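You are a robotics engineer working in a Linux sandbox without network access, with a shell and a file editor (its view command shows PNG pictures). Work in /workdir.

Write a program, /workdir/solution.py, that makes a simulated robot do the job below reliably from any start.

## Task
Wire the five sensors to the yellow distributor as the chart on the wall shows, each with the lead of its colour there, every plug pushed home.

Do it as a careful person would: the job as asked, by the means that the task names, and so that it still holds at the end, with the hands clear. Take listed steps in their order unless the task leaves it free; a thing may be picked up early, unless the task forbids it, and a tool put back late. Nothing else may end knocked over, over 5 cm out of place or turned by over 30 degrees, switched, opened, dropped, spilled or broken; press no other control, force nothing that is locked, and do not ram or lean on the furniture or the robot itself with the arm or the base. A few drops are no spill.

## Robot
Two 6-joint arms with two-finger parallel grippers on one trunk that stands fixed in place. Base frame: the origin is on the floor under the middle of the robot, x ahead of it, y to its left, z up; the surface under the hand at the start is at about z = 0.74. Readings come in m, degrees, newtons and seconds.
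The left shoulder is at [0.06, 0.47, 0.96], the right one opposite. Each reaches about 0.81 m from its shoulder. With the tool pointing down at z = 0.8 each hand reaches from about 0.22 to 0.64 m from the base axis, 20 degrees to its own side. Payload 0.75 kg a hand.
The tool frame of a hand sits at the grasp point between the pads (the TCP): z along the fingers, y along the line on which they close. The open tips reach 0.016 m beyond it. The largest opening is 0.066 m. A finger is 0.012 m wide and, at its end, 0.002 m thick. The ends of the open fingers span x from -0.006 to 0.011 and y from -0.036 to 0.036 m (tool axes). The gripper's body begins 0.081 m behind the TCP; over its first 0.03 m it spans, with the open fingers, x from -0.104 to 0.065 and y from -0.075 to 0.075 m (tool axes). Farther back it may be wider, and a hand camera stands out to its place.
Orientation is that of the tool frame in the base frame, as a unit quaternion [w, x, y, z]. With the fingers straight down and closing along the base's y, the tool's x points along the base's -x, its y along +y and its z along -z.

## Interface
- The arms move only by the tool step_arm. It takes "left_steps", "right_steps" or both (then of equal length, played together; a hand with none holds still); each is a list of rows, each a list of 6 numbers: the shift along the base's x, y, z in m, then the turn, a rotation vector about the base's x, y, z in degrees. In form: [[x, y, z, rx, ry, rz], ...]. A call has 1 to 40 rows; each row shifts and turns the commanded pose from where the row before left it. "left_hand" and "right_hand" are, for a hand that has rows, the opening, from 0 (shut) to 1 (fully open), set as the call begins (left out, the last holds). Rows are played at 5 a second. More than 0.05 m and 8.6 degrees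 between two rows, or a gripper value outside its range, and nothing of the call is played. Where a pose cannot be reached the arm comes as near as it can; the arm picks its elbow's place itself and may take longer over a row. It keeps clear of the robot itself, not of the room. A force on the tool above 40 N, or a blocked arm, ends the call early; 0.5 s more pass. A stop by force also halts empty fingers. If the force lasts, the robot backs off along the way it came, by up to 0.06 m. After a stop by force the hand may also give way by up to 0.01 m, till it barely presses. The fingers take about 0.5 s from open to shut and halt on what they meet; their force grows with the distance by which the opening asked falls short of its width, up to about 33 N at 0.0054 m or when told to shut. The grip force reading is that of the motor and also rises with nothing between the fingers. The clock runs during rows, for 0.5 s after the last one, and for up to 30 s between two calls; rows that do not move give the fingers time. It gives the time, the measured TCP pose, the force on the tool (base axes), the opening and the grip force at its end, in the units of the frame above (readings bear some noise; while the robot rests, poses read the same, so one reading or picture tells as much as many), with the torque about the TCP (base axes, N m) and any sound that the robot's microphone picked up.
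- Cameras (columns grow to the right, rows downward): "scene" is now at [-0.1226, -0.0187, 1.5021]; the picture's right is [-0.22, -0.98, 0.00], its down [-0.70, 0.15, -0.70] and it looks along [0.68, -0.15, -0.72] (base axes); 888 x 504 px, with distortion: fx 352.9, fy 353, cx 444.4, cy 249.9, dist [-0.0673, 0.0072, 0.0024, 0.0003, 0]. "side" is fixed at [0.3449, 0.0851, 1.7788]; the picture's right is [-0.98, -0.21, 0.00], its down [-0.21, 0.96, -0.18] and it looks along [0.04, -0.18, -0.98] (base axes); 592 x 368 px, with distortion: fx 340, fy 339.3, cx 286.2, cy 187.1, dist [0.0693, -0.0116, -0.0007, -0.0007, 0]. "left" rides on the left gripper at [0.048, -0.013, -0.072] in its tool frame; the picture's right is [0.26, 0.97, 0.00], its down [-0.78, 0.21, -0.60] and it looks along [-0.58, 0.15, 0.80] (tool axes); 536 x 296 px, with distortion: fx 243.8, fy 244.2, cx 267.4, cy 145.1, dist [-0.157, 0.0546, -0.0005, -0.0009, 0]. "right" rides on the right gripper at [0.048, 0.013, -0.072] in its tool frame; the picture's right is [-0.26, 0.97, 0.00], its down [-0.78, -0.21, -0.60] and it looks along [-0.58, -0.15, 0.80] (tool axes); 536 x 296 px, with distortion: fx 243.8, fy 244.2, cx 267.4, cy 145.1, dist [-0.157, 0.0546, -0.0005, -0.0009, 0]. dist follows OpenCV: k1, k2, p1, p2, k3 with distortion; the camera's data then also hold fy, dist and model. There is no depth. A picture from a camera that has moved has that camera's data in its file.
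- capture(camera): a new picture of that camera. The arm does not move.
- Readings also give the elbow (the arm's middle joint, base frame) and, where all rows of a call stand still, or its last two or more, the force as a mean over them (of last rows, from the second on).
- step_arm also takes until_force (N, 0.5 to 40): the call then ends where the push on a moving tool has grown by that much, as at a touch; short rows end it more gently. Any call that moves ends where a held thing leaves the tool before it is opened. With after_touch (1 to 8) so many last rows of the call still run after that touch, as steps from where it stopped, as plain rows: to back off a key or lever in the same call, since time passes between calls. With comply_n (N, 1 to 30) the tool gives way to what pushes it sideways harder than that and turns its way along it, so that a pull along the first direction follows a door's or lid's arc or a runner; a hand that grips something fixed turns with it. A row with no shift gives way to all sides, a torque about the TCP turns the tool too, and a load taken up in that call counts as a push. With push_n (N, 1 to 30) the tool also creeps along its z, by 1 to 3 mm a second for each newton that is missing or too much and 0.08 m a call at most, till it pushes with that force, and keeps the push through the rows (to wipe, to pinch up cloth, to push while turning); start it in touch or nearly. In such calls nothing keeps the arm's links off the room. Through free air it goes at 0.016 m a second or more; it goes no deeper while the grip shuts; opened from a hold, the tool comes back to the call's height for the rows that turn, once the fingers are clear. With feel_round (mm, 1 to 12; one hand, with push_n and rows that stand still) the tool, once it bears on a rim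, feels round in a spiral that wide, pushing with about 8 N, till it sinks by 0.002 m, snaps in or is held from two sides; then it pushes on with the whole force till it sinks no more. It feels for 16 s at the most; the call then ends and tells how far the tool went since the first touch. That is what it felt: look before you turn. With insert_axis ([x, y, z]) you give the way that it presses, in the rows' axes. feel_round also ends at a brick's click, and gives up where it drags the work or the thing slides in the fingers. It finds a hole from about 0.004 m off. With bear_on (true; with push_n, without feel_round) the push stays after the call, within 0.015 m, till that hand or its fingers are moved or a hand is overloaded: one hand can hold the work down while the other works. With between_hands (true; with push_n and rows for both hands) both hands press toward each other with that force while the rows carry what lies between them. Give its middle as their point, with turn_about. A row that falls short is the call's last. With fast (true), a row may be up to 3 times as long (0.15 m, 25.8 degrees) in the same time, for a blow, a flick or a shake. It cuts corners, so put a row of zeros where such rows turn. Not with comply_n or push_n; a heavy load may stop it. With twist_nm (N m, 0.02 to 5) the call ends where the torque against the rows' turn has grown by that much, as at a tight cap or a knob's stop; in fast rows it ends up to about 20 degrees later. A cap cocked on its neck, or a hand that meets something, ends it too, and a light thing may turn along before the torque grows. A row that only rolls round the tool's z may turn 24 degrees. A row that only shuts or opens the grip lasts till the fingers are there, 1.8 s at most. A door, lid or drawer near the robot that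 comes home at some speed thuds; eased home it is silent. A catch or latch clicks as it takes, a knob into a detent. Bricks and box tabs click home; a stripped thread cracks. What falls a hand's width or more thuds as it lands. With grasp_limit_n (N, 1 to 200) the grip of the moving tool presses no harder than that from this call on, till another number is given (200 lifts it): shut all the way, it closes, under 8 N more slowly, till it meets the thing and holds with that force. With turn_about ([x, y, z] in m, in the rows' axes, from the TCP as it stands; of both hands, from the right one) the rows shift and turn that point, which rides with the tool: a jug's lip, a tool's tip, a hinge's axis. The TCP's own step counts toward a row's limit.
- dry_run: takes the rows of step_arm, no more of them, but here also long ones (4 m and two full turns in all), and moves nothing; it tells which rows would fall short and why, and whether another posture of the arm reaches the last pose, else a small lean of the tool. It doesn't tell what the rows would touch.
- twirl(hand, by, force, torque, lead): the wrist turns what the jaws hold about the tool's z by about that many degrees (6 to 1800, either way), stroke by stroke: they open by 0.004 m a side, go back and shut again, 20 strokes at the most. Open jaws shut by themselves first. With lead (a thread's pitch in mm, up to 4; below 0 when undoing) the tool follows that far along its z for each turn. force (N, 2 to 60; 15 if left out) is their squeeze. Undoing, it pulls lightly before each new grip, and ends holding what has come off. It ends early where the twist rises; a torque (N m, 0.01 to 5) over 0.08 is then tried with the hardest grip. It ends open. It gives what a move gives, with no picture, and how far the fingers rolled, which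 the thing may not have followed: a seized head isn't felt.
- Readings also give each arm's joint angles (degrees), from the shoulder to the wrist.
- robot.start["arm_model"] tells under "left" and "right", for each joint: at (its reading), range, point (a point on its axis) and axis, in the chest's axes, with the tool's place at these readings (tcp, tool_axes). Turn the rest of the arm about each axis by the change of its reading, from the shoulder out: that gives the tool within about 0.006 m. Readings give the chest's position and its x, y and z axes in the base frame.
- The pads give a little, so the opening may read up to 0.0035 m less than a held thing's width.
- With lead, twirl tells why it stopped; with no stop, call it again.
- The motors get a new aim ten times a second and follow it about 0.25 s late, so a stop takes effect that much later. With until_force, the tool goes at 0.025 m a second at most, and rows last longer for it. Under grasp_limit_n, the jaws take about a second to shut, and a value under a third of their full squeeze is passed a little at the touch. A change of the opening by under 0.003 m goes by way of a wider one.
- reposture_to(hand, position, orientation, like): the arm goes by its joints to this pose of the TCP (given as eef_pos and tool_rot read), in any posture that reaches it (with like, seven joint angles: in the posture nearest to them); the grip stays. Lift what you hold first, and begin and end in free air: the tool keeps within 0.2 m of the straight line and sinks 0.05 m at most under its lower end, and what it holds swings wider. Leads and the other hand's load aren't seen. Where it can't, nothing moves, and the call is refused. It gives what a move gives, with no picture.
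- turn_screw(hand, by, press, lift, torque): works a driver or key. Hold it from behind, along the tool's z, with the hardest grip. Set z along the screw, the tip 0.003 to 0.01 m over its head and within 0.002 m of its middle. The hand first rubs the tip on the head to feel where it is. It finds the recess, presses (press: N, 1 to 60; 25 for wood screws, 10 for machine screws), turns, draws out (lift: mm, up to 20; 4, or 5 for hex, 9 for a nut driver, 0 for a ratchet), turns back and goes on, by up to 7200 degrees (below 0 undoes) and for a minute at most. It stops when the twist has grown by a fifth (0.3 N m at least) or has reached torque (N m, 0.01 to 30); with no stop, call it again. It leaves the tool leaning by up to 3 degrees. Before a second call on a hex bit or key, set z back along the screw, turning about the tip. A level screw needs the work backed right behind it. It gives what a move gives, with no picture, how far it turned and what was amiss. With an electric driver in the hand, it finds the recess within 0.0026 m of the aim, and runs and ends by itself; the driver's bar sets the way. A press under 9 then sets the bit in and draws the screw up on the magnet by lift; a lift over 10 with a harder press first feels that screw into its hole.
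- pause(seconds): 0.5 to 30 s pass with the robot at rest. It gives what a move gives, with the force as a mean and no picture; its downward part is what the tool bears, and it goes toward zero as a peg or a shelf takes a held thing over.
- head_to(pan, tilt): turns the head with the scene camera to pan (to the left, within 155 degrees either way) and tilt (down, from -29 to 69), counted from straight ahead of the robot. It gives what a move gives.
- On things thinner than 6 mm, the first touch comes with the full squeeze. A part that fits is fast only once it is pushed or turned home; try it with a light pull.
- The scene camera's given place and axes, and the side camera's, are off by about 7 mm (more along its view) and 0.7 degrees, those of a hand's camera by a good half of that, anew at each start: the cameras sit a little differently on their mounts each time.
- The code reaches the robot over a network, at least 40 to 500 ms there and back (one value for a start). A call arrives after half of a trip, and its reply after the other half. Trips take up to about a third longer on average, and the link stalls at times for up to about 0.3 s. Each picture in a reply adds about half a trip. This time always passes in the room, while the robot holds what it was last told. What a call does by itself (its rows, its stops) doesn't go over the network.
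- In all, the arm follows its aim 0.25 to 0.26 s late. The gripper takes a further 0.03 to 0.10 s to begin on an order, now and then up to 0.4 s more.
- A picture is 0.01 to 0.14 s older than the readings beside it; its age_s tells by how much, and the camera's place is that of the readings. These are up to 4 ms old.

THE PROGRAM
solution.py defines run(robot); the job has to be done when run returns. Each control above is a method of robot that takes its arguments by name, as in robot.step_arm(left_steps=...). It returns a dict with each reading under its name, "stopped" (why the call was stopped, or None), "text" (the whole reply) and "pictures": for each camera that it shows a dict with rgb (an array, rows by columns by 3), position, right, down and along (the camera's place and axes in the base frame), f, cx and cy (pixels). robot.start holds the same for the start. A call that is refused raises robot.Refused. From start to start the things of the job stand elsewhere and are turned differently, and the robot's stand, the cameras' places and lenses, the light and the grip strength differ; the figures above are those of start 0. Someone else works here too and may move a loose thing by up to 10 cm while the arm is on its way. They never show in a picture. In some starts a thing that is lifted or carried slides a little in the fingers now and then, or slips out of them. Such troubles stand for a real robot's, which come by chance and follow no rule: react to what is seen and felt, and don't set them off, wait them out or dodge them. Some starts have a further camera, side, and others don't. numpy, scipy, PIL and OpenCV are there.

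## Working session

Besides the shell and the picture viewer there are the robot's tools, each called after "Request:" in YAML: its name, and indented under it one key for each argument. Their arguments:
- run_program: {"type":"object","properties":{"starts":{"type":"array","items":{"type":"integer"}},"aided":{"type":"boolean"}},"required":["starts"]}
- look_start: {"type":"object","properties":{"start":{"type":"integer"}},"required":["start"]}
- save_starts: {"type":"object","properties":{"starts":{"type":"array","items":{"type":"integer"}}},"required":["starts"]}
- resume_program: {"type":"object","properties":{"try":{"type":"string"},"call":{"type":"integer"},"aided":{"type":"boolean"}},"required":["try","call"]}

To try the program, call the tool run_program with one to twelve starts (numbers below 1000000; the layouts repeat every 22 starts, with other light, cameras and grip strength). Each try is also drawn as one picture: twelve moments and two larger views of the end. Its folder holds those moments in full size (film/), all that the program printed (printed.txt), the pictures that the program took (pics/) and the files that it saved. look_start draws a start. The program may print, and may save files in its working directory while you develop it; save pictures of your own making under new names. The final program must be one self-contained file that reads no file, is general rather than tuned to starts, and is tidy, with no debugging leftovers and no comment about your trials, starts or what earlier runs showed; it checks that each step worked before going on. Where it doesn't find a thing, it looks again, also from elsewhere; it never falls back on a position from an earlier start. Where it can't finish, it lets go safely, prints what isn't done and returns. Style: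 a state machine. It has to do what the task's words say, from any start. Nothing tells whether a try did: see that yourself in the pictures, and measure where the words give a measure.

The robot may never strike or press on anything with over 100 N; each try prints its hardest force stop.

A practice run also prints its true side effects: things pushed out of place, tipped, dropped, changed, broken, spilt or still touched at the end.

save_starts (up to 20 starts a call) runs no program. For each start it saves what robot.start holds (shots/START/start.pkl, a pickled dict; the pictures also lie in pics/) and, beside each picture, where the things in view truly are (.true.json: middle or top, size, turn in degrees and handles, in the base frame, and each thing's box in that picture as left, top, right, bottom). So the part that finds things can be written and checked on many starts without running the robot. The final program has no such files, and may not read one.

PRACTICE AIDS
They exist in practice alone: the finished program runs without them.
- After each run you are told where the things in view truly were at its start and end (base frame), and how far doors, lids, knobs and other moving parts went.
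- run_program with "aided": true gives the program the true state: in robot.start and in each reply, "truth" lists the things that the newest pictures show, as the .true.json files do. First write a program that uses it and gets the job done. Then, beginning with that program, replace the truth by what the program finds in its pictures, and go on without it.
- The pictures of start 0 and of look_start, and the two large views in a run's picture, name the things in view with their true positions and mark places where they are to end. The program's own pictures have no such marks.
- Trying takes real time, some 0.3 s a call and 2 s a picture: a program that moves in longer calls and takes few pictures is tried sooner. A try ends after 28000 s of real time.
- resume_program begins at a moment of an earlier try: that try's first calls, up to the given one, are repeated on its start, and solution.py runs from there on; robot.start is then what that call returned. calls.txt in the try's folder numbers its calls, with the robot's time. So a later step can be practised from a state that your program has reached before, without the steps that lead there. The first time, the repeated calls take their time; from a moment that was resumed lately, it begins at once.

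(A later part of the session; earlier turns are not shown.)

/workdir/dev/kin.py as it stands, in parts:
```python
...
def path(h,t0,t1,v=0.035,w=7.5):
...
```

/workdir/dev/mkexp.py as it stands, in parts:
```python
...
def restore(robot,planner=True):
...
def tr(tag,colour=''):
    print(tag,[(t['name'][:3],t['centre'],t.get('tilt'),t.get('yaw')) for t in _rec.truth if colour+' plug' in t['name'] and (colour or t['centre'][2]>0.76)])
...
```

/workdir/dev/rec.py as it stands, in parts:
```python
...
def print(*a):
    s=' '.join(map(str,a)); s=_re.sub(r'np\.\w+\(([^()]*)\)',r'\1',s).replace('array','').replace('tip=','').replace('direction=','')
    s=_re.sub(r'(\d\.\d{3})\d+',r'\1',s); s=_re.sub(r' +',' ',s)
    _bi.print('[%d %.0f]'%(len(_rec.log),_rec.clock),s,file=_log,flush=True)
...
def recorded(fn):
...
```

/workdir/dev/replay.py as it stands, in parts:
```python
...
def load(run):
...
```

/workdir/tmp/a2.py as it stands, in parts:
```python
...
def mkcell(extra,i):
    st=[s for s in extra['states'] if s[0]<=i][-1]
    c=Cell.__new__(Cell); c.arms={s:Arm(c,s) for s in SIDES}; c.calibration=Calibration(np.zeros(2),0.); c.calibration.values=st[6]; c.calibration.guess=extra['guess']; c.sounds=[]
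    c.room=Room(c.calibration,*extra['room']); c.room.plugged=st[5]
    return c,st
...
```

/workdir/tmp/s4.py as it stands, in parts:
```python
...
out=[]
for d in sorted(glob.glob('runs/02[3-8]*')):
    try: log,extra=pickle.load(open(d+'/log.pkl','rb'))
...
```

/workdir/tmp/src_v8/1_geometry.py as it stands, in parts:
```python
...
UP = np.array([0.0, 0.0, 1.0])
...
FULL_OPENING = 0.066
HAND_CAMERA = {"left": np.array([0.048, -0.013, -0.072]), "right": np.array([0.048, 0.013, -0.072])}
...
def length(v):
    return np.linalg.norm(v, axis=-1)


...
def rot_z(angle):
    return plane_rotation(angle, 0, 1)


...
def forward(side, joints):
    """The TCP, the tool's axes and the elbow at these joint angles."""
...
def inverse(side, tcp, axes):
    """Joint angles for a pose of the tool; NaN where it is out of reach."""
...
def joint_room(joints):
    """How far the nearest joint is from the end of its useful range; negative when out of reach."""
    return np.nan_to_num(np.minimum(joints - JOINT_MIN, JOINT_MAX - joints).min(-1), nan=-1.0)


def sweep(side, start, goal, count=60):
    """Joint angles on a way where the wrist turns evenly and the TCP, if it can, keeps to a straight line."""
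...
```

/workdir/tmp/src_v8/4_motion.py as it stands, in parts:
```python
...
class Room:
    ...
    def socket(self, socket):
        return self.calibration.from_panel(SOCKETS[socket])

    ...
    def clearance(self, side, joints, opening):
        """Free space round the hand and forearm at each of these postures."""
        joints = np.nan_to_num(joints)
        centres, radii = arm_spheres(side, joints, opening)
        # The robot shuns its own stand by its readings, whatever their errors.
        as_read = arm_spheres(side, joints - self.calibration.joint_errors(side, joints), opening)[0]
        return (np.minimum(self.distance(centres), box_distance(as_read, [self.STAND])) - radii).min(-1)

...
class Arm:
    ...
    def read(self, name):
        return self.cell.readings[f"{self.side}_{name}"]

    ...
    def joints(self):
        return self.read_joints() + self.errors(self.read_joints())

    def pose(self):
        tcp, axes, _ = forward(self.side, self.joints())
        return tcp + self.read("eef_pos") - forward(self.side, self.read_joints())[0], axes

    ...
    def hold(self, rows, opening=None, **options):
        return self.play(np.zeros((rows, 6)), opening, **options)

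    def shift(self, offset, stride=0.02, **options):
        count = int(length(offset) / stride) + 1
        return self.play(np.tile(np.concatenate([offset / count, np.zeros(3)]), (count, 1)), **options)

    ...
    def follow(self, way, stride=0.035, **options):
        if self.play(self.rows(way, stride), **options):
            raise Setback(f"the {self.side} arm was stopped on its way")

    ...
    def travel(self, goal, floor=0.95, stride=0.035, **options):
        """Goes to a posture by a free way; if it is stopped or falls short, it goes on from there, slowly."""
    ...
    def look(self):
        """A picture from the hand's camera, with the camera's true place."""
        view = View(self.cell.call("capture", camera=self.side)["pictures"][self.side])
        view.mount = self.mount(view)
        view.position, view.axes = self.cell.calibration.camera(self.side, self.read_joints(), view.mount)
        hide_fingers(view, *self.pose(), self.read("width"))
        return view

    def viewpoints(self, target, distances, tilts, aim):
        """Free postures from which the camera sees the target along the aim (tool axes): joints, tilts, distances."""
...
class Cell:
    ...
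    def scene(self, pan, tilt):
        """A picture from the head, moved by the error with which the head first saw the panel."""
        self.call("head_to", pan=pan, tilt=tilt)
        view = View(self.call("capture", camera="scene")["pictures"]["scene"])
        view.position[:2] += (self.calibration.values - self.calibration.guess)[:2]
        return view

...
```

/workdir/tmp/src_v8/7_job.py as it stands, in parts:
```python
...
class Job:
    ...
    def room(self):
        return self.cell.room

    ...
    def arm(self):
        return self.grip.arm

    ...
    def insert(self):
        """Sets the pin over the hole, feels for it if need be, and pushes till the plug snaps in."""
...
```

```bash
cd /workdir; cat src/1_geometry.py | sed -n 1,226p
```

```text
"""Wires the five sensors to the distributor as the chart on the wall shows.

The robot surveys the table, reads the chart and calibrates both arms on the
sockets.  A state machine then takes one plug after the other: find it, lay it
where it can be gripped at a slant, grip it, carry it over, push it home and
check that it holds.  Lengths are in metres and angles in radians.
"""
from collections import Counter
from contextlib import suppress
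from copy import deepcopy
from dataclasses import dataclass, field, replace
from itertools import islice, permutations, product

import cv2
import numpy as np
from scipy.spatial.transform import Rotation

SIDES = ("left", "right")
UP = np.array([0.0, 0.0, 1.0])
TABLE_Z = 0.74

# The arm: yaw, shoulder, elbow, roll, pitch and twist joints.
SHOULDER = {"left": np.array([0.06, 0.47, 0.96]), "right": np.array([0.06, -0.47, 0.96])}
UPPER_ARM = np.array([0.0596, 0.0, 0.3])
FOREARM = 0.3
HAND = 0.1998
JOINT_MIN = np.radians([-150, -95, 32, -150, 16, -168])
JOINT_MAX = np.radians([150, 65, 165, 150, 118, 168])
FULL_OPENING = 0.066
HAND_CAMERA = {"left": np.array([0.048, -0.013, -0.072]), "right": np.array([0.048, 0.013, -0.072])}

# The panel, from the socket of its middle sensor: six ports, then five sensors, each from left to right.
PORTS = range(6)
SENSORS = range(6, 11)
SOCKETS = np.array([[0.116, 0.08 - 0.032 * i, 0.772] for i in range(6)]
                   + [[0.0, 0.128 - 0.064 * i, z] for i, z in enumerate([0.782, 0.776, 0.770, 0.774, 0.772])])


class Setback(Exception):
    """A step did not work; the state machine recovers and tries again."""


def unit(v):
    return v / np.linalg.norm(v, axis=-1, keepdims=True)


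def length(v):
    return np.linalg.norm(v, axis=-1)


def heading(angle):
    return np.stack([np.cos(angle), np.sin(angle), np.zeros_like(angle)], -1)


def grid(*axes):
    """All combinations of the values, as rows."""
    return np.stack(np.meshgrid(*axes, indexing="ij"), -1).reshape(-1, len(axes))


def plane_rotation(angle, i, j):
    m = np.zeros(np.shape(angle) + (3, 3))
    m[..., 3 - i - j, 3 - i - j] = 1
    m[..., i, i] = m[..., j, j] = np.cos(angle)
    m[..., j, i] = np.sin(angle)
    m[..., i, j] = -m[..., j, i]
    return m


def rot_y(angle):
    return plane_rotation(angle, 2, 0)


def rot_z(angle):
    return plane_rotation(angle, 0, 1)


def turned(axes, v):
    return (axes @ np.asarray(v)[..., None])[..., 0]


def transposed(axes):
    return np.swapaxes(axes, -1, -2)


def tool_axes(azimuth, tilt):
    """Fingers leaning from straight down toward the azimuth; a positive tilt puts the hand's camera low."""
    return rot_z(azimuth) @ rot_y(-np.asarray(tilt)) @ np.diag([-1.0, 1.0, -1.0])


def forward(side, joints):
    """The TCP, the tool's axes and the elbow at these joint angles."""
    yaw, shoulder, elbow, roll, pitch, twist = np.moveaxis(joints, -1, 0)
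    upper = rot_z(yaw) @ rot_y(shoulder)
    fore = upper @ rot_y(elbow)
    axes = fore @ rot_z(roll) @ rot_y(pitch) @ rot_z(twist)
    elbow_at = SHOULDER[side] + upper @ UPPER_ARM
    return elbow_at + FOREARM * fore[..., 2] + HAND * axes[..., 2], axes, elbow_at


def arm_joints(offset, link):
    """Yaw, shoulder and elbow that put the end of a link, fixed to the forearm, at this offset from the shoulder."""
    with np.errstate(invalid="ignore"):
        radius = np.sqrt(offset[..., 0] ** 2 + offset[..., 1] ** 2 - link[..., 1] ** 2)
        upper, lower = length(UPPER_ARM), np.hypot(link[..., 0], link[..., 2])
        bend = np.arccos((radius ** 2 + offset[..., 2] ** 2 - upper ** 2 - lower ** 2) / (2 * upper * lower))
    crank = np.arctan2(UPPER_ARM[0], UPPER_ARM[2])
    yaw = np.arctan2(offset[..., 1], offset[..., 0]) - np.arctan2(link[..., 1], radius)
    rise = np.arctan2(radius, offset[..., 2]) - np.arctan2(lower * np.sin(bend), upper + lower * np.cos(bend))
    return np.stack([yaw, rise - crank, bend + crank - np.arctan2(link[..., 0], link[..., 2])], -1)


def inverse(side, tcp, axes):
    """Joint angles for a pose of the tool; NaN where it is out of reach."""
    arm = arm_joints(tcp - HAND * axes[..., 2] - SHOULDER[side], FOREARM * UP)
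    m = transposed(rot_z(arm[..., 0]) @ rot_y(arm[..., 1] + arm[..., 2])) @ axes
    wrist = [np.arctan2(m[..., 1, 2], m[..., 0, 2]), np.arccos(np.clip(m[..., 2, 2], -1, 1)),
             np.arctan2(m[..., 2, 1], -m[..., 2, 0])]
    return np.concatenate([arm, np.stack(wrist, -1)], -1)


def joint_room(joints):
    """How far the nearest joint is from the end of its useful range; negative when out of reach."""
    return np.nan_to_num(np.minimum(joints - JOINT_MIN, JOINT_MAX - joints).min(-1), nan=-1.0)


def sweep(side, start, goal, count=60):
    """Joint angles on a way where the wrist turns evenly and the TCP, if it can, keeps to a straight line."""
    share = np.linspace(0, 1, count)[:, None]
    way = start + share * (goal - start)
    first, last = forward(side, start)[0], forward(side, goal)[0]
    link = FOREARM * UP + HAND * (rot_z(way[:, 3]) @ rot_y(way[:, 4]))[..., 2]
    arm = arm_joints(first + share * (last - first) - SHOULDER[side], link)
    if np.isfinite(arm).all() and arm[:, 2].min() > min(start[2], goal[2], JOINT_MIN[2]) - 0.1:
        way[:, :3] = arm
    return way


def rows_between(tcp, axes):
    turns = Rotation.from_matrix(axes[1:] @ transposed(axes[:-1])).as_rotvec(degrees=True)
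    return np.hstack([np.diff(tcp, axis=0), turns])


def rows_along(side, way, stride):
    """Rows for step_arm that follow a way of joint angles with a soft start and end."""
    fine = rows_between(*forward(side, way)[:2])
    effort = np.max([length(fine[:, :3]) / stride, length(fine[:, 3:]) / (215 * stride),
                     np.abs(np.diff(way, axis=0)).max(-1) / (5 * stride)], axis=0)
    done = np.concatenate([[0], np.cumsum(effort + 1e-9)])
    count = 1
    while (strides := np.minimum(1, 0.35 * np.minimum(np.arange(1, count + 1), np.arange(count, 0, -1)))).sum() < done[-1]:
        count += 1
    marks = done[-1] * np.concatenate([[0], np.cumsum(strides)]) / strides.sum()
    return rows_between(*forward(side, np.stack([np.interp(marks, done, q) for q in way.T], -1))[:2])


def hand_spheres(side, opening):
    """Spheres (x, y, z, radius in tool axes) that cover the hand, without its fingertips."""
    half = opening / 2
    mirrored = [(0, half + 0.005, -0.004, 0.008), (0, half + 0.010, -0.020, 0.013), (0, half + 0.018, -0.042, 0.019),
                (0, half + 0.042, -0.052, 0.019), (0, half + 0.02, -0.068, 0.02)]
    mirrored += [(x, y, -0.096, 0.017) for x in (-0.016, 0.016) for y in (0.012, 0.036, 0.060)]
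    mirrored += [(-0.088, 0.01, -0.108, 0.017), (-0.085, 0.01, -0.125, 0.017)]
    camera_y = HAND_CAMERA[side][1]
    single = [(0.048, camera_y, -0.074, 0.019), (0.042, camera_y, -0.098, 0.019), (-0.055, 0, -0.115, 0.022),
              (0, 0, -0.135, 0.04), (0, 0, -0.17, 0.038), (0, 0, -HAND, 0.04)]
    return np.array(mirrored + [(x, -y, z, r) for x, y, z, r in mirrored] + single)


def arm_spheres(side, joints, opening):
    """Centres and radii of spheres that cover the hand and the forearm."""
    tcp, axes, elbow = forward(side, joints)
    hand = hand_spheres(side, opening)
    wrist = (tcp - HAND * axes[..., 2])[..., None, :]
    forearm = wrist + np.linspace(0.2, 1, 5)[:, None] * (elbow[..., None, :] - wrist)
    centres = np.concatenate([tcp[..., None, :] + hand[:, :3] @ transposed(axes), forearm], -2)
    return centres, np.concatenate([hand[:, 3], np.full(5, 0.04)])


class View:
    """A picture together with the place and the lens of its camera."""

    def __init__(self, picture):
        self.image = np.asarray(picture["rgb"], np.float32)
        self.position = np.array(picture["position"], float)
        axes = np.array([picture["right"], picture["down"], picture["along"]], float).T
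        self.axes = Rotation.from_matrix(axes).as_matrix()
        self.focal = np.array([picture["f"], picture.get("fy", picture["f"])])
        self.centre = np.array([picture["cx"], picture["cy"]])
        self.distortion = np.array(picture.get("dist", np.zeros(5)), float)
        self.visible = np.zeros(self.image.shape[:2], np.float32)
        self.visible[1:-1, 1:-1] = 1

    def pixels(self, points):
        local = (points - self.position) @ self.axes
        depth = np.maximum(local[..., 2], 0.5 * np.hypot(local[..., 0], local[..., 1]) + 1e-9)
        x, y = local[..., 0] / depth, local[..., 1] / depth
        k1, k2, p1, p2, _ = self.distortion
        r2 = x * x + y * y
        gain = 1 + r2 * (k1 + k2 * r2) + 2 * p1 * y + 2 * p2 * x
        return np.stack([x * gain + p2 * r2, y * gain + p1 * r2], -1) * self.focal + self.centre

    def sample(self, points, layer=None):
        """The picture's colours, or the values of another layer of its size, where these points are seen."""
        layer = self.image if layer is None else layer
        pixels = self.pixels(points).astype(np.float32)
        flat = pixels.reshape(-1, 2)
        padded = np.concatenate([flat, np.zeros((-len(flat) % 1024, 2), np.float32)]).reshape(-1, 1024, 2)
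        values = cv2.remap(layer, padded, None, cv2.INTER_LINEAR).reshape((-1,) + layer.shape[2:])
        return values[:len(flat)].reshape(pixels.shape[:-1] + layer.shape[2:])

    def sees(self, points):
        return self.sample(points, self.visible) > 0.99

    def hide(self, corners):
        """Leaves the convex body with these corners out of what counts as visible."""
        cv2.fillConvexPoly(self.visible, cv2.convexHull(self.pixels(corners).astype(np.int32)), 0)

    def rays(self, points):
        """Directions to the points, in the camera's axes."""
        return unit((points - self.position) @ self.axes)


def level_grid(low, high, z, step):
    """Points of a level rectangle, as an array of x by y by 3."""
    xs, ys = np.arange(low[0], high[0], step), np.arange(low[1], high[1], step)
    return grid(xs, ys, [z]).reshape(len(xs), len(ys), 3)
```

```bash
cd /workdir; export OMP_NUM_THREADS=1; sed -i "s/az=None$/az=(999,0)/; s/runs\/02\[3-8\]/runs\/02[5-8]/" tmp/s4.py; python tmp/s4.py; python - <<'E'
import json,glob
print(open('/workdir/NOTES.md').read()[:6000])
E
```

```text
black 5 2nd right az 65 tilt 42 028_start49 589 loose
black 5 2nd right az 65 tilt 49 028_start52 761 
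black 5 2nd right az 65 tilt 49 028_start48 613 
black 5 2nd right az 65 tilt 50 028_start46 752 loose
black 5 2nd right az 65 tilt 51 027_start44 795 
black 5 2nd right az 65 tilt 52 027_start43 552 loose
black 5 2nd right az 65 tilt 53 028_start65 647 loose
black 5 2nd right az 70 tilt 43 028_start67 538 
black 5 2nd right az 70 tilt 47 028_start57 713 
black 5 2nd right az 70 tilt 49 027_start45 828 loose
black 5 2nd right az 70 tilt 50 028_start59 1025 
black 5 2nd right az 70 tilt 50 028_start64 597 
black 5 2nd right az 70 tilt 50 028_start66 573 
black 5 2nd right az 70 tilt 52 028_start73 758 loose
black 10 1st left az -45 tilt 31 027_start51 1069 loose
black 10 1st right az -25 tilt 48 027_start45 804 loose
black 10 1st right az -20 tilt 53 028_start46 724 loose
black 10 1st right az -10 tilt 49 028_start65 604 loose
black 10 1st right az 0 tilt 46 028_start73 715 loose
black 10 1st right az 0 tilt 56 027_start43 514 loose
black 10 1st right az 5 tilt 46 028_start49 541 loose
blue 0 1st left az -80 tilt 42 027_start44 1128 
blue 0 1st left az -5 tilt 48 028_start59 109 
blue 0 1st left az -5 tilt 49 028_start57 140 
blue 0 1st left az 0 tilt 48 028_start54 102 
blue 0 2nd left az -75 tilt 35 027_start51 464 
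blue 0 2nd left az -75 tilt 50 028_start66 184 
blue 0 2nd left az -20 tilt 39 028_start64 151 
blue 0 2nd left az -20 tilt 40 027_start45 154 
blue 0 2nd left az -20 tilt 42 027_start43 156 STOP 
blue 0 2nd left az -20 tilt 45 028_start67 149 
blue 0 2nd left az -20 tilt 49 027_start44 162 
blue 0 2nd left az -15 tilt 45 028_start73 142 
blue 0 2nd left az -15 tilt 45 028_start49 148 
blue 0 2nd left az -15 tilt 46 028_start65 170 
blue 0 2nd right az -5 tilt 47 028_start48 165 
blue 0 2nd right az -5 tilt 49 028_start46 257 
blue 0 2nd right az 0 tilt 41 028_start52 151 
grey 1 1st right az 75 tilt 49 027_start51 734 loose
grey 1 1st right az 80 tilt 39 027_start51 607 
grey 1 2nd right az -15 tilt 53 027_start45 1230 loose
grey 1 2nd right az 70 tilt 50 028_start48 288 
grey 1 2nd right az 70 tilt 56 028_start46 419 
grey 1 2nd right az 75 tilt 34 027_start43 244 loose
grey 1 2nd right az 75 tilt 35 027_start44 285 
grey 1 2nd right az 75 tilt 37 028_start65 245 
grey 1 2nd right az 75 tilt 50 028_start49 226 
grey 1 2nd right az 75 tilt 53 028_start66 280 
grey 1 2nd right az 75 tilt 56 028_start52 232 loose
grey 1 2nd right az 75 tilt 56 028_start64 211 
grey 1 2nd right az 75 tilt 57 028_start46 316 STOP POP 
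grey 1 2nd right az 80 tilt 46 028_start73 483 loose
grey 1 2nd right az 80 tilt 47 028_start57 249 
grey 1 2nd right az 80 tilt 47 028_start67 221 
grey 1 2nd right az 80 tilt 51 028_start54 307 STOP 
grey 1 2nd right az 80 tilt 51 028_start59 278 
grey 1 2nd right az 80 tilt 53 028_start73 199 STOP 
grey 1 2nd right az 80 tilt 57 027_start51 520 STOP 
grey 1 2nd right az 85 tilt 42 027_start45 281 
grey 9 1st right az 0 tilt 47 027_start43 189 STOP 
grey 9 2nd left az -30 tilt 32 027_start51 785 loose
grey 9 2nd right az -30 tilt 49 027_start45 911 loose
orange 4 1st left az -40 tilt 47 027_start45 580 STOP POP 
orange 4 1st right az 10 tilt 46 027_start45 637 loose
orange 4 1st right az 75 tilt 37 027_start44 638 
orange 4 1st right az 75 tilt 44 028_start64 409 
orange 4 1st right az 75 tilt 48 028_start67 387 
orange 4 1st right az 75 tilt 48 028_start48 423 
orange 4 1st right az 75 tilt 50 028_start59 528 
orange 4 1st right az 75 tilt 53 028_start46 603 loose
orange 4 1st right az 75 tilt 55 028_start66 409 
orange 4 1st right az 80 tilt 45 028_start57 587 
orange 4 2nd right az 0 tilt 44 028_start52 636 
orange 4 2nd right az 75 tilt 50 027_start51 995 loose
orange 4 2nd right az 75 tilt 52 028_start73 643 loose
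orange 4 2nd right az 80 tilt 46 028_start49 461 loose
orange 4 2nd right az 80 tilt 46 028_start65 532 loose
orange 4 2nd right az 80 tilt 48 027_start43 421 loose
orange 8 1st left az -20 tilt 45 027_start43 373 loose
orange 8 1st left az -20 tilt 49 028_start49 413 loose
orange 8 1st left az -20 tilt 49 028_start65 453 loose
orange 8 1st left az -10 tilt 40 028_start73 612 loose
orange 8 1st left az -10 tilt 43 027_start51 958 loose
orange 8 2nd right az 5 tilt 53 028_start46 649 loose
orange 8 2nd right az 90 tilt 49 027_start45 681 loose
yellow 2 1st right az 80 tilt 42 028_start57 357 
yellow 2 1st right az 80 tilt 45 028_start64 260 
yellow 2 1st right az 80 tilt 49 028_start67 271 
yellow 2 1st right az 80 tilt 49 028_start57 302 
yellow 2 1st right az 80 tilt 49 028_start59 310 
yellow 2 2nd left az -90 tilt 46 027_start45 527 loose
yellow 2 2nd right az 0 tilt 46 028_start65 788 
yellow 2 2nd right az 75 tilt 36 028_start65 406 loose
yellow 2 2nd right az 75 tilt 44 028_start66 342 
yellow 2 2nd right az 75 tilt 45 028_start49 362 loose
yellow 2 2nd right az 75 tilt 45 028_start48 365 
yellow 2 2nd right az 75 tilt 54 028_start46 523 
yellow 2 2nd right az 75 tilt 55 028_start52 371 STOP 
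yellow 2 2nd right az 80 tilt 34 028_start49 734 loose
yellow 2 2nd right az 80 tilt 44 028_start73 560 loose
yellow 2 2nd right az 90 tilt 47 027_start51 880 loose
yellow 2 2nd right az 95 tilt 42 027_start43 325 loose
yellow 2 2nd right az 95 tilt 52 027_start44 587 
yellow 6 1st right az 5 tilt 47 027_start43 275 STOP 
yellow 6 1st right az 10 tilt 49 028_start52 264 loose
yellow 6 1st right az 25 tilt 47 027_start51 817 loose
yellow 6 1st right az 25 tilt 47 028_start73 514 loose
Counter({('grey', 9, False, 'right', 0): 10, ('blue', 7, False, 'left', 0): 8, ('yellow', 6, False, 'right', 0): 8, ('black', 10, False, 'right', 0): 7, ('grey', 9, False, 'right', -20): 5, ('orange', 8, False, 'left', -20): 4, ('orange', 8, True, 'right', 0): 4, ('grey', 9, False, 'right', -40): 4, ('blue', 7, False, 'left', -40): 3, ('orange', 8, True, 'right', 80): 3, ('black', 10, False, 'right', -20): 3, ('yellow', 6, True, 'left', -80): 3, ('black', 10, False, 'right', 100): 3, ('yellow', 6, False, 'right', 40): 2, ('yellow', 6, False, 'right', 20): 2, ('orange', 8, False, 'left', 0): 2, ('blue', 7, True, 'left', -100): 2, ('orange', 8, True, 'right', -20): 2, ('black', 10, False, 'right', 80): 2, ('blue', 7, True, 'left', 0): 1, ('grey', 9, True, 'right', -40): 1, ('blue', 7, False, 'left', 20): 1, ('grey', 9, True, 'left', -40): 1, ('black', 10, False, 'left', -40): 1, ('blue', 7, False, 'right', 0): 1, ('grey', 9, True, 'right', 0): 1, ('blue', 7, True, 'left', -120): 1, ('yellow', 6, True, 'right', 40): 1, ('blue', 7, False, 'left', -100): 1, ('grey', 9, True, 'right', 20): 1, ('grey', 9, False, 'right', 80): 1})
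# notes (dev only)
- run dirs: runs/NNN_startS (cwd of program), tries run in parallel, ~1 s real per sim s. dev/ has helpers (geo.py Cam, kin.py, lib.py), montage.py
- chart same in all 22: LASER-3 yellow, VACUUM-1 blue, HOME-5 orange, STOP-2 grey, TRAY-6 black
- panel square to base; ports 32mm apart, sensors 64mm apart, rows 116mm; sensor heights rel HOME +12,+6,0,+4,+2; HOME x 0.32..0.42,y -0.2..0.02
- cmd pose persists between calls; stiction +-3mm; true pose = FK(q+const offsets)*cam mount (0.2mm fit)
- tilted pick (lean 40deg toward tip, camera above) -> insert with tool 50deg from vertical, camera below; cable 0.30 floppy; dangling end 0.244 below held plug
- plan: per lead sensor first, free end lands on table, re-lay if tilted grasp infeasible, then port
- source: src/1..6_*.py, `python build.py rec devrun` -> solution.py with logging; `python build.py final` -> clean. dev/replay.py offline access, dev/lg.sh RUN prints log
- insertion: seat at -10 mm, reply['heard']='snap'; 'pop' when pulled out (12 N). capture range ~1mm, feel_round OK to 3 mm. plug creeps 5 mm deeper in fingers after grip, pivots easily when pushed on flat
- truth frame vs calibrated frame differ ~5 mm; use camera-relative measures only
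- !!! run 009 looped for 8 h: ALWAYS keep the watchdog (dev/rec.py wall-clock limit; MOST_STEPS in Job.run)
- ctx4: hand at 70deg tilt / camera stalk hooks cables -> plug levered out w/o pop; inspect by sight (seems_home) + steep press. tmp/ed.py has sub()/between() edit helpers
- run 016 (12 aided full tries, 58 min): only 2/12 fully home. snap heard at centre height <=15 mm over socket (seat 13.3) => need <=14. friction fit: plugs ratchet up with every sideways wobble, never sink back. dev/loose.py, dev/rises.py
```

```bash
cd /workdir; cat build.py; cat tmp/a2.py; ls dev; ls runs | awk -F_ '{print $1}' | uniq -c | tr '\n' ';'; grep -l "resum" dev/*.py | head; sed -n 200,204p runs/028_start73/calls.txt | cut -c1-200; ls runs/028_start73/pics | head -5
```

```text
import glob,sys,re
src=''.join(open(f).read() for f in sorted(glob.glob('/workdir/src/[0-9]*.py')))
open('/workdir/dev/main.py','w').write(src+'\n\ndebug = print\n')
if len(sys.argv)>1:
    if sys.argv[1]=='final': out=re.sub(r'(?m)^ *debug\(.*\n','',src)
    else: out=src+''.join('\n\n'+open(f'/workdir/dev/{a}.py').read() for a in sys.argv[1:])
    open('/workdir/solution.py','w').write(out)
import sys; sys.path.insert(0,'/workdir/dev')
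from replay import *
import main,re
from main import *
def mkcell(extra,i):
    st=[s for s in extra['states'] if s[0]<=i][-1]
    c=Cell.__new__(Cell); c.arms={s:Arm(c,s) for s in SIDES}; c.calibration=Calibration(np.zeros(2),0.); c.calibration.values=st[6]; c.calibration.guess=extra['guess']; c.sounds=[]
    c.room=Room(c.calibration,*extra['room']); c.room.plugged=st[5]
    return c,st
def events(run,key):
    out=[]
    for l in open(f'/workdir/runs/{run}/log.txt'):
        m=re.match(r'\[(\d+) \d+\] +'+key+' (.*)',l)
        if m: out.append((int(m[1]),m[2]))
    return out
def nums(s): return np.array([float(x) for x in re.findall(r'-?\d+\.?\d*(?:e-?\d+)?',s)])
if __name__=='__main__':
    run=sys.argv[1]; want=[int(a) for a in sys.argv[2:]]
    shots,log,extra=load(run); by={s['i']:s for s in shots}
    ims=[]
    hov=events(run,'hover')
    for i in want:
        s=by[i]; c,st=mkcell(extra,i); goto(c,s); arm=c.arms[s['cam']]; v=arm.look()
        h=nums([e for e in hov if e[0]<=i][-1][1]); held=Plug(h[:3]/1e3,unit(h[3:6]))
        p=held.from_tool(*arm.pose())
        print(i,(p.tip-c.room.socket(st[3]))*1e3,p.direction)
        im=draw(v,p,size=110,scale=4,text=str(i)); ims.append(im)
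    cv2.imwrite('/workdir/tmp/v.png',np.vstack([np.hstack(ims[k:k+3]) for k in range(0,len(ims),3)]))
__pycache__
_state.py
b2.sh
ba.py
brief.sh
devrun.py
exp1.py
exp2.py
exp3.py
exp4.py
exp5.py
exp6.py
exp7.py
fitm.py
geo.py
kin.py
lg.sh
lib.py
loose.py
main.py
mkexp.py
obs.py
rec.py
replay.py
rises.py
show.py
slips.py
t_plan.py
t_scene.py
      1 003;      1 004;      1 005;      3 006;      2 007;      2 008;      2 009;      6 010;      4 011;      1 012;      1 013;      1 014;      1 015;     12 016;      1 017;     12 018;      1 019;      1 020;      1 021;      1 022;     12 023;      4 025;      5 026;      4 027;     12 028;200 379.4 s step_arm
201 380.5 s step_arm
202 382.3 s step_arm
203 383.5 s step_arm
204 385.9 s step_arm
000_left.json
000_left.png
000_right.json
000_right.png
000_scene.json
```

```bash
cd /workdir; cat dev/mkexp.py; echo ------; cat dev/_state.py | cut -c1-300; echo ------; cat dev/exp7.py; echo -----; cat dev/replay.py; for r in runs/017* runs/019* runs/020* runs/021* runs/022*; do echo $r; tail -1 $r/log.txt; wc -l < $r/calls.txt; stat -c %y $r/solution.py $r/film.png; done
```

```text
"mkexp.py EXP RUN/CALL ...: builds solution.py = src + rec + restore(state of the run whose clock matches) + dev/EXP.py"
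import sys,pickle,subprocess,numpy as np,re
exp=sys.argv[1]; L=lambda a:np.asarray(a).tolist(); out={}
for a in sys.argv[2:]:
    run,call=a.split('/'); call=int(call); run=run if '_' in run else '018_start'+run
    log,extra=pickle.load(open(f'/workdir/runs/{run}/log.pkl','rb'))
    st=[s for s in extra['states'] if s[0]<=call][-1]
    side=[('left' if 'left_steps' in k else 'right') for n,k,r in log[:call] if n=='step_arm'][-1]
    az=[float(m[2]) for l in open(f'/workdir/runs/{run}/log.txt') if (m:=re.match(r'\[(\d+) \d+\] carry (\S+)',l)) and int(m[1])<=call]
    r=[r for n,k,r in log[:call] if 'left_eef_pos' in r][-1]
    out[a]=dict(key=L(r['left_eef_pos'])+L(r['right_eef_pos']),values=L(st[6]),guess=L(extra['guess']),room=L(extra['room']),plugged=st[5],state=st[1],colour=st[2],socket=st[3],anchor=st[4],held=st[7] and L(st[7]),side=side,azimuth=az[-1] if az else 0.,
        lookouts=[(s,L(j),{int(k):L(v) for k,v in m.items()}) for s,j,m in extra.get('lookouts',[])])
    print(a,st[:6],side)
open('/workdir/dev/_state.py','w').write(f'''
_STATES={re.sub(r"np.int64[(]([0-9]+)[)]",lambda m:m[1],repr(out))}
def restore(robot,planner=True):
    job=Job(robot); c=job.cell; key=np.r_[robot.start['left_eef_pos'],robot.start['right_eef_pos']]
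    name,S=min(_STATES.items(),key=lambda kv:length(key-kv[1]['key'])); print('restored',name,length(key-S['key']))
    c.calibration.values=np.array(S['values']); c.calibration.guess=np.array(S['guess']); c.calibration.agreeing=lambda side:7
    c.room=Room(c.calibration,*np.array(S['room'])); c.room.plugged=dict(S['plugged'])
    job.wiring={{'yellow':(6,2),'blue':(7,0),'orange':(8,4),'grey':(9,1),'black':(10,5)}}
    job.unplug_at={{k:4 for k in job.wiring}}
    job.colour,job.socket,job.anchor=S['colour'],S['socket'],S['anchor']; job.uppermost=job.colour
    job.held=S['held'] and Plug(*np.array(S['held'])); job.grip=Grip(c.arms[S['side']]); job.azimuth=np.radians(S['azimuth'])
    job.lookouts=[(c.arms[s],np.array(j),{{k:np.array(v) for k,v in m.items()}}) for s,j,m in S['lookouts']]
    if S['state'] in('insert','carry','reseat'):
        job.arm.holding=True
        if job.anchor is not None: job.arm.anchor=c.room.socket(job.anchor)+0.037*UP
    if job.socket is not None: job.other_end=c.room.socket(job.socket if job.anchor is None else job.anchor)
    _rec.extra['states']=[(0,'x',job.colour,job.socket,job.anchor,dict(c.room.plugged),c.calibration.values,None)]; _rec.extra['room']=np.array(S['room']); _rec.extra['guess']=c.calibration.guess
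    _rec.extra['lookouts']=[(a.side,j,m) for a,j,m in job.lookouts]
    if planner and job.colour: job.planner=Planner(c,c.scene(-6,48),job.colour,0)
    job.name=name
    return job
def tr(tag,colour=''):
    print(tag,[(t['name'][:3],t['centre'],t.get('tilt'),t.get('yaw')) for t in _rec.truth if colour+' plug' in t['name'] and (colour or t['centre'][2]>0.76)])
def ht(job):
    ps=[x for x in _rec.truth or [] if x['name']==job.colour+' plug' and length(np.array(x['centre'])-job.room.socket(job.socket)-0.02*UP)<0.03]
    return '%d/%d'%(round((ps[0]['centre'][2]-SOCKETS[job.socket,2])*1e3),ps[0].get('tilt',0)) if ps else '?'
''')
subprocess.run(['python','/workdir/build.py','rec','_state',exp])
------

_STATES={'2/93': {'key': [0.3673, -0.1134, 0.8383, 0.2907, -0.4668, 1.0281], 'values': [0.37521717977185864, -0.18951859199752036, -0.00024326042200496464, 0.0057845583792273765, -0.003313819675685189, -0.0033426500954456158, 0.0004968430137971626, 0.020170745814433563, -0.019588526990890705, -0.039
def restore(robot,planner=True):
    job=Job(robot); c=job.cell; key=np.r_[robot.start['left_eef_pos'],robot.start['right_eef_pos']]
    name,S=min(_STATES.items(),key=lambda kv:length(key-kv[1]['key'])); print('restored',name,length(key-S['key']))
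    c.calibration.values=np.array(S['values']); c.calibration.guess=np.array(S['guess']); c.calibration.agreeing=lambda side:7
    c.room=Room(c.calibration,*np.array(S['room'])); c.room.plugged=dict(S['plugged'])
    job.wiring={'yellow':(6,2),'blue':(7,0),'orange':(8,4),'grey':(9,1),'black':(10,5)}
    job.unplug_at={k:4 for k in job.wiring}
    job.colour,job.socket,job.anchor=S['colour'],S['socket'],S['anchor']; job.uppermost=job.colour
    job.held=S['held'] and Plug(*np.array(S['held'])); job.grip=Grip(c.arms[S['side']]); job.azimuth=np.radians(S['azimuth'])
    job.lookouts=[(c.arms[s],np.array(j),{k:np.array(v) for k,v in m.items()}) for s,j,m in S['lookouts']]
    if S['state'] in('insert','carry','reseat'):
        job.arm.holding=True
        if job.anchor is not None: job.arm.anchor=c.room.socket(job.anchor)+0.037*UP
    if job.socket is not None: job.other_end=c.room.socket(job.socket if job.anchor is None else job.anchor)
    _rec.extra['states']=[(0,'x',job.colour,job.socket,job.anchor,dict(c.room.plugged),c.calibration.values,None)]; _rec.extra['room']=np.array(S['room']); _rec.extra['guess']=c.calibration.guess
    _rec.extra['lookouts']=[(a.side,j,m) for a,j,m in job.lookouts]
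    if planner and job.colour: job.planner=Planner(c,c.scene(-6,48),job.colour,0)
    job.name=name
    return job
def tr(tag,colour=''):
    print(tag,[(t['name'][:3],t['centre'],t.get('tilt'),t.get('yaw')) for t in _rec.truth if colour+' plug' in t['name'] and (colour or t['centre'][2]>0.76)])
def ht(job):
    ps=[x for x in _rec.truth or [] if x['name']==job.colour+' plug' and length(np.array(x['centre'])-job.room.socket(job.socket)-0.02*UP)<0.03]
    return '%d/%d'%(round((ps[0]['centre'][2]-SOCKETS[job.socket,2])*1e3),ps[0].get('tilt',0)) if ps else '?'
------
WALL_LIMIT=800
def upright_axes(held, azimuth):
    tilt=np.arctan2(held.direction[0], held.direction[2])
    axes = tool_axes(0.0, tilt if 0.66<tilt<0.94 else 0.8)
    d=axes@held.direction
    roll = Rotation.from_rotvec(np.cross(d, unit(d*[1,0,1]))).as_matrix()
    return rot_z(azimuth) @ roll @ axes
def desc(h): return 'tilt %.0f out %.0f x0 %.0f depth %.1f s %.2f'%(np.degrees(np.arctan2(h.direction[0],h.direction[2])),stands_out(h)*1e3,1e3*h.tip[0]/h.direction[0],16-1e3*(h.tip[2]-h.tip[0]*h.direction[2]/h.direction[0]),h.score)
def stand_up(arm,held,start,axes,force,push):
    lean=(axes@held.direction)*[1,1,0]; way=unit(lean); lever=stands_out(held)+0.004
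    goal=start+lever*lean
    arm.settle(start+PIN_RADIUS*lean-0.003*way+0.004*UP,axes,0.001)
    arm.shift(-0.012*UP,stride=0.002,until_force=3)
    f=lambda: ((arm.pose()[0]-start)@np.array([way,np.cross(UP,way),UP]).T*1e3).round(1)
    msg='goal %.1f touch %s'%((goal-start)@way*1e3,f())
    if force<200: arm.hold(2,grasp_limit_n=force)
    for _ in range(3):
        rest=(goal-arm.pose()[0])@way
        if rest<0.0015: break
        arm.shift((rest+0.001)*way,stride=0.0015,push_n=push,insert_axis=DOWNWARD)
        msg+=' %s'%f()
    arm.hold(3,grasp_limit_n=FULL_GRIP)
    arm.shift(0.025*UP,stride=0.006)
    d=axes.T@-UP
    return Plug(held.at(lever)+lever*d,d),msg
def exp(robot):
    job=Job(robot); job.survey(); c=job.cell
    for arm in sorted(c.arms.values(), key=lambda arm: length(SHOULDER[arm.side] - job.room.socket(8))): c.calibrate(arm)
    view=c.overview(); k=0
    job.colour='yellow'; job.aim_at(2); job.planner=Planner(c,view,'yellow',0)
    hints=job.room.traces(deepcopy(view),'yellow')
    variants=[(0.09,10,2),(0.44,10,2),(0.09,200,3),(0.09,5,1),(0.44,200,3),(0.09,15,4),(0.44,5,1)]
    k0=int(abs(robot.start['left_eef_pos'][0])*1e4)%7
    for k in range(14):
        lean,force,push=variants[(k+k0)%len(variants)]
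        try:
            st=job.search_from(hints)
            while st.__name__=='find': st=st()
            arm=c.arms['right']
            e,plug,grip=max([(Grip(arm,lean).ease(p),p,Grip(arm,lean)) for p in job.plugs],key=lambda o:o[0]); job.grip=grip
            if e<0: lean=0.09; e,plug,grip=max([(Grip(arm,lean).ease(p),p,Grip(arm,lean)) for p in job.plugs],key=lambda o:o[0]); job.grip=grip
            c.use(arm); plug=approach_plug(grip,'yellow',plug)
            held=shut_on_plug(grip,'yellow',plug); job.other_end=plug.at(0.15); job.anchor=None
            socket=(10,5,9,4)[k%4]
            az,ease=insertion_options(arm,Grip(arm).hold(),socket); az=az[(np.minimum(ease,0.7)-0.2*np.abs(az)).argmax()]
            axes=upright_axes(held,az)
            arm.travel(inverse(arm.side,job.room.socket(socket)+0.03*UP-axes@held.tip,axes),floor=0.87,stride=0.025)
            held=held_plug(arm,arm.look(),held)
            held,mouth=line_up(arm,held,socket,az); axes=upright_axes(held,az); before=desc(held)
            guess,msg=stand_up(arm,held,mouth-axes@held.tip,axes,force,push)
            held=held_plug(arm,arm.look(),guess)
            t=min([t for t in _rec.truth if t['name']=='yellow plug'],key=lambda t:length(np.array(t['centre'])-arm.pose()[0]))
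            print('RES lean %d force %d push %d sock %d | %s | %s | %s | truth %s'%(np.degrees(lean),force,push,socket,before,msg,desc(held),t.get('tilt')))
            place=job.planner.reseating_place(arm,arm.joints(),None,np.array([0.35,-0.25,LYING_Z]))
            lay_flat(Grip(arm),place,0.87)
            let_go(arm,0.04*UP); hints=[place.at(GRIP_STATION)]
        except Setback as s:
            print('Setback',s); job.free_hands()
run=recorded(exp)
-----
"offline access to a recorded run"
import sys,pickle,json,glob,os; sys.path.insert(0,'/workdir/dev'); sys.path.insert(0,'/workdir')
import cv2,numpy as np
from montage import montage
np.set_printoptions(precision=2,suppress=True,linewidth=190)
def load(run):
    "yields (index, camera, picture dict, readings, truth)"
    log,extra=pickle.load(open(f'/workdir/runs/{run}/log.pkl','rb'))
    files=sorted(f for f in glob.glob(f'/workdir/runs/{run}/pics/*.png') if not os.path.basename(f).startswith('000')); out=[]; s=None
    files.sort(key=lambda f:int(os.path.basename(f).split('_')[0]))
    for i,(n,k,r) in enumerate(log):
        if 'left_eef_pos' in r: s=r
        if n=='capture':
            f=files[len(out)]; assert k['camera'] in f,(f,k)
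            out.append(dict(i=i+1,cam=k['camera'],file=f,readings=s,truth=r.get('truth')))
    return out,log,extra
def pic(f):
    d=json.load(open(f[:-4]+'.json')); d['rgb']=cv2.imread(f)[...,::-1].copy(); return d
class Fake:
    Refused=Exception
    def __init__(s,shot): s.shot=shot; s.start=shot['readings']
    def capture(s,camera): return {'pictures':{camera:pic(s.shot['file'])}}
def goto(cell,shot): cell.robot=Fake(shot); cell.readings=shot['readings']
def bgr(a): return np.clip(a,0,255).astype(np.uint8)[...,::-1].copy()
def draw(v,plug,size=70,scale=3,text=''):
    import main
    w,P,N=main.plug_outline(v,plug); F=main.plug_frame(v,plug.tip[None],plug.direction[None])[0]; px=v.pixels(plug.tip+P.reshape(-1,3)@F)
    c=v.pixels(plug.at(0.024)); half=max(size*0.25,0.034*v.focal[0]/np.linalg.norm(plug.at(0.024)-v.position)); k=size*scale/2/half
    A=np.array([[k,0,size*scale/2-k*c[0]],[0,k,size*scale/2-k*c[1]]]); im=cv2.warpAffine(bgr(255*(v.image/255)**0.8),A,(size*scale,)*2,flags=cv2.INTER_CUBIC)
    for p in px@A[:,:2].T+A[:,2]: cv2.circle(im,(int(p[0]*16),int(p[1]*16)),10,(255,0,255),-1,cv2.LINE_AA,4)
    cv2.putText(im,text,(2,11),0,.38,(0,0,255)); return im
runs/017_start5
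[134 381] wall 279 cpu 13
222
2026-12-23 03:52:40.509794620 +0000
1970-01-01 00:00:00.000000000 +0000
runs/019_start15
[102 355] wall 272 cpu 5
192
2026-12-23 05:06:59.887934570 +0000
1970-01-01 00:00:00.000000000 +0000
runs/020_start14
[42 244] wall 121 cpu 4
130
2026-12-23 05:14:20.947128731 +0000
1970-01-01 00:00:00.000000000 +0000
runs/021_start2
[118 429] wall 343 cpu 9
211
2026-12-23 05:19:28.186702488 +0000
1970-01-01 00:00:00.000000000 +0000
runs/022_start2
[86 368] wall 205 cpu 5
179
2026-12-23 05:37:31.868346446 +0000
1970-01-01 00:00:00.000000000 +0000
```

```bash
cd /workdir; export OMP_NUM_THREADS=1; cat > tmp/s5.py <<'E'
import sys; sys.path.insert(0,'/workdir/tmp')
from a2 import *
import glob
for run,i in (('028_start73',202),('028_start46',318),('028_start54',309),('028_start52',374),('027_start51',522),('027_start43',158)):
    shots,log,extra=load(run); c,st=mkcell(extra,i); c.readings=log[i-1][2]; side='left' if 'left_steps' in log[i-1][1] else 'right'; arm=c.arms[side]
    tcp,axes=arm.pose(); print(run,st[1:5],side,'panel',c.calibration.values[:2],'high',c.room.high,'tcp',tcp,'y',axes[:,1],np.degrees(arm.joints()).round())
    for roll in (-90,-60,-30,30,60,90):
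        ax=axes@rot_z(np.radians(roll)); t=tcp-0.04*axes[:,2]+0.02*UP+[0.03,0,0]; j=inverse(side,t,ax)
        print('   roll',roll,'y',ax[:,1],np.degrees(j).round(),round(float(joint_room(j)),2),round(float(c.room.clearance(side,j,0.02)),3))
for d in sorted(glob.glob('runs/028*')):
    log,extra=pickle.load(open(d+'/log.pkl','rb')); print(extra['room'][1][0].round(3),end=' ')
E
python tmp/s5.py
```

```text
028_start73 ('release', 'grey', 1, 9) right panel [ 0.37 -0.04] high [0.22 0.5 ] tcp [0.49 0.   0.79] y [-0.99  0.15 -0.03] [  37.   53.   78.   92.   35. -120.]
   roll -90 y [-0.06 -0.52 -0.85] [ 33.  47.  80.  84.  39. 157.] 0.2 0.026
   roll -60 y [-0.54 -0.37 -0.75] [  33.   47.   80.   84.   39. -173.] -0.09 0.032
   roll -30 y [-0.88 -0.13 -0.45] [  33.   47.   80.   84.   39. -143.] 0.31 0.018
   roll 30 y [-0.83  0.39  0.4 ] [ 33.  47.  80.  84.  39. -83.] 0.31 0.02
   roll 60 y [-0.44  0.53  0.73] [ 33.  47.  80.  84.  39. -53.] 0.31 -0.003
   roll 90 y [0.06 0.52 0.85] [ 33.  47.  80.  84.  39. -23.] 0.31 -0.008
028_start46 ('release', 'grey', 1, 9) right panel [ 0.37 -0.19] high [0.23 0.5 ] tcp [ 0.49 -0.15  0.8 ] y [-0.97  0.25 -0.01] [  22.   43.  104.  105.   48. -144.]
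   roll -90 y [-0.11 -0.45 -0.89] [ 16.  38. 103.  95.  50. 134.] 0.47 0.022
   roll -60 y [-0.58 -0.26 -0.77] [ 16.  38. 103.  95.  50. 164.] 0.06 0.028
   roll -30 y [-0.89 -0.01 -0.45] [  16.   38.  103.   95.   50. -166.] 0.04 0.036
   roll 30 y [-0.78  0.44  0.44] [  16.   38.  103.   95.   50. -106.] 0.47 0.04
   roll 60 y [-0.39  0.51  0.76] [ 16.  38. 103.  95.  50. -76.] 0.47 0.016
   roll 90 y [0.11 0.45 0.89] [ 16.  38. 103.  95.  50. -46.] 0.47 0.012
028_start54 ('release', 'grey', 1, 9) right panel [ 0.32 -0.04] high [0.22 0.51] tcp [0.44 0.   0.8 ] y [-0.98  0.17 -0.02] [  42.   46.   90.   97.   30. -123.]
   roll -90 y [-0.09 -0.57 -0.81] [ 37.  40.  91.  86.  33. 156.] 0.2 0.031
   roll -60 y [-0.57 -0.41 -0.71] [  37.   40.   91.   86.   33. -174.] -0.1 0.036
   roll -30 y [-0.9  -0.14 -0.42] [  37.   40.   91.   86.   33. -144.] 0.3 0.022
   roll 30 y [-0.81  0.44  0.39] [ 37.  40.  91.  86.  33. -84.] 0.3 0.025
   roll 60 y [-0.42  0.58  0.7 ] [ 37.  40.  91.  86.  33. -54.] 0.3 0.001
   roll 90 y [0.09 0.57 0.81] [ 37.  40.  91.  86.  33. -24.] 0.3 -0.003
028_start52 ('release', 'yellow', 2, 6) right panel [ 0.42 -0.09] high [0.22 0.51] tcp [ 0.54 -0.08  0.79] y [-0.97  0.26 -0.01] [  28.   50.   82.   88.   38. -119.]
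   roll -90 y [-0.13 -0.53 -0.84] [ 23.  46.  81.  80.  42. 159.] 0.16 0.03
   roll -60 y [-0.6  -0.33 -0.73] [  23.   46.   81.   80.   42. -171.] -0.06 0.035
   roll -30 y [-0.9  -0.04 -0.43] [  23.   46.   81.   80.   42. -141.] 0.34 0.033
   roll 30 y [-0.77  0.49  0.41] [ 23.  46.  81.  80.  42. -81.] 0.34 0.035
   roll 60 y [-0.37  0.59  0.72] [ 23.  46.  81.  80.  42. -51.] 0.34 0.013
   roll 90 y [0.13 0.53 0.84] [ 23.  46.  81.  80.  42. -21.] 0.34 0.009
027_start51 ('release', 'grey', 1, 9) right panel [ 0.37 -0.04] high [0.23 0.51] tcp [ 0.48 -0.03  0.79] y [-0.99  0.16  0.01] [  35.   50.   86.   96.   39. -126.]
   roll -90 y [-0.09 -0.51 -0.86] [ 30.  45.  86.  87.  42. 152.] 0.29 0.02
   roll -60 y [-0.57 -0.36 -0.74] [  30.   45.   86.   87.   42. -178.] -0.18 0.026
   roll -30 y [-0.9  -0.12 -0.42] [  30.   45.   86.   87.   42. -148.] 0.34 0.032
   roll 30 y [-0.81  0.39  0.44] [ 30.  45.  86.  87.  42. -88.] 0.35 0.035
   roll 60 y [-0.42  0.52  0.75] [ 30.  45.  86.  87.  42. -58.] 0.35 0.01
   roll 90 y [0.09 0.51 0.86] [ 30.  45.  86.  87.  42. -28.] 0.35 0.006
027_start43 ('release', 'blue', 0, 7) left panel [ 0.37 -0.09] high [0.23 0.51] tcp [0.46 0.01 0.79] y [ 0.32  0.95 -0.01] [-56.  47.  81.  61.  28. -87.]
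   roll -90 y [-0.69  0.23 -0.69] [ -55.   41.   83.   54.   30. -168.] -0.0 0.04
   roll -60 y [-0.43  0.67 -0.6 ] [ -55.   41.   83.   54.   30. -138.] 0.24 0.049
   roll -30 y [-0.06  0.93 -0.35] [ -55.   41.   83.   54.   30. -108.] 0.24 0.043
   roll 30 y [0.63 0.7  0.34] [-55.  41.  83.  54.  30. -48.] 0.24 0.033
   roll 60 y [0.76 0.27 0.59] [-55.  41.  83.  54.  30. -18.] 0.24 0.031
   roll 90 y [ 0.69 -0.23  0.69] [-55.  41.  83.  54.  30.  12.] 0.24 0.04
0.225 0.216 0.216 0.224 0.224 0.22 0.219 0.222 0.223 0.218 0.22 0.219 
```

```bash
cd /workdir; export OMP_NUM_THREADS=1; cat > dev/exp8.py <<'E'
WALL_LIMIT=400
def exp(robot):
    job=restore(robot,False); c=job.cell; arm=c.arms['right']; eye=c.arms['left']
    tcp,axes=arm.pose(); target=tcp-0.08*axes[:,2]
    def place(want):
        joints,tilts,d=eye.viewpoints(target,[0.2,0.24,0.28],range(-60,61,10),(-0.44,-0.13,0.89))
        t,a,_=forward('left',joints); cam=t+a@HAND_CAMERA['left']
        k=(length(cam-want)+5*np.maximum(0.17-length(t-target),0)).argmin(); print('eye',cam[k],t[k]); eye.travel(joints[k],opening=FULL_OPENING); eye.hold(1)
    def show(tag):
        eye.look(); tr(tag,'grey'); print('   ',arm.pose()[0],arm.read('contact_force'),np.degrees(arm.joints()).round())
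    place(target+[0.0,0.15,0.2]); show('top')
    place(target+[-0.2,0.06,0.13]); show('side')
    arm.shift(0.008*UP-0.03*axes[:,2],stride=0.012); show('back30')
    for k in range(4):
        s=arm.shift(-0.035*axes[:,2],stride=0.005,until_force=9); show('back %d %s'%(k,s))
        if s: break
    c.scene(-3,50)
    # recovery
    arm.shift(0.045*axes[:,2]+0.01*UP,stride=0.01); show('forward')
    t,a=arm.pose(); side=-np.sign(a[:,1]@(c.room.socket(9)-t))*a[:,1]
    goal=inverse('right',t+0.035*side,a@rot_z(np.radians(-35))); arm.follow(sweep('right',arm.joints(),goal),stride=0.015); show('aside')
    for k in range(4):
        s=arm.shift(-0.03*axes[:,2]+0.015*UP,stride=0.005,until_force=9); show('back %d %s'%(k,s))
        if s: break
run=recorded(exp)
E
python dev/mkexp.py exp8 028_start73/202
```

```text
028_start73/202 (199, 'release', 'grey', 1, 9, {7: 'blue', 0: 'blue', 9: 'grey'}) right
```

Request:
resume_program:
  try: "028_start73"
  call: 202
  aided: true

```text
start 73: the program ran to its end; ended at 410 s after 22 calls; force stops 0; side effects: none; picture: runs/029_start73/film.png
truly, at the start (base frame, m): yellow lead middle [0.346, -0.24, 0.743]; yellow plug middle [0.274, -0.168, 0.746], turned -108.0 degrees; yellow plug middle [0.26, -0.212, 0.746], turned -108.0 degrees; blue lead middle [0.407, 0.21, 0.743]; blue plug middle [0.337, 0.282, 0.746], turned -122.0 degrees; blue plug middle [0.312, 0.243, 0.746], turned -122.0 degrees; orange lead middle [0.347, 0.087, 0.748]; orange plug middle [0.275, 0.154, 0.746], turned -122.0 degrees; orange plug middle [0.251, 0.115, 0.746], turned -122.0 degrees; grey lead middle [0.446, -0.401, 0.743]; grey plug middle [0.346, -0.398, 0.746], turned -78.0 degrees; grey plug middle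 [0.355, -0.443, 0.746], turned -78.0 degrees; black lead middle [0.505, 0.235, 0.743]; black plug middle [0.411, 0.267, 0.746], turned -95.0 degrees; black plug middle [0.407, 0.221, 0.746], turned -95.0 degrees
truly, at the end (base frame, m): yellow lead middle [0.346, -0.24, 0.743]; yellow plug middle [0.274, -0.168, 0.746], turned -108.0 degrees; yellow plug middle [0.26, -0.212, 0.746], turned -108.0 degrees; blue lead middle [0.438, -0.011, 0.853]; blue plug middle [0.369, 0.024, 0.789], turned -89.0 degrees; blue plug middle [0.485, 0.04, 0.785], turned 29.0 degrees; orange lead middle [0.348, 0.088, 0.747]; orange plug middle [0.279, 0.16, 0.746], turned -123.0 degrees; orange plug middle [0.251, 0.115, 0.746], turned -122.0 degrees; grey lead middle [0.433, -0.08, 0.869]; grey plug middle [0.485, 0.007, 0.787], turned -147.0 degrees; grey plug middle [0.369, -0.105, 0.789], turned -90.0 degrees; black lead middle [0.386, 0.168, 0.745]; black plug middle [0.399, 0.274, 0.746], turned -172.0 degrees; black plug middle [0.31, 0.242, 0.746], turned -149.0 degrees
```

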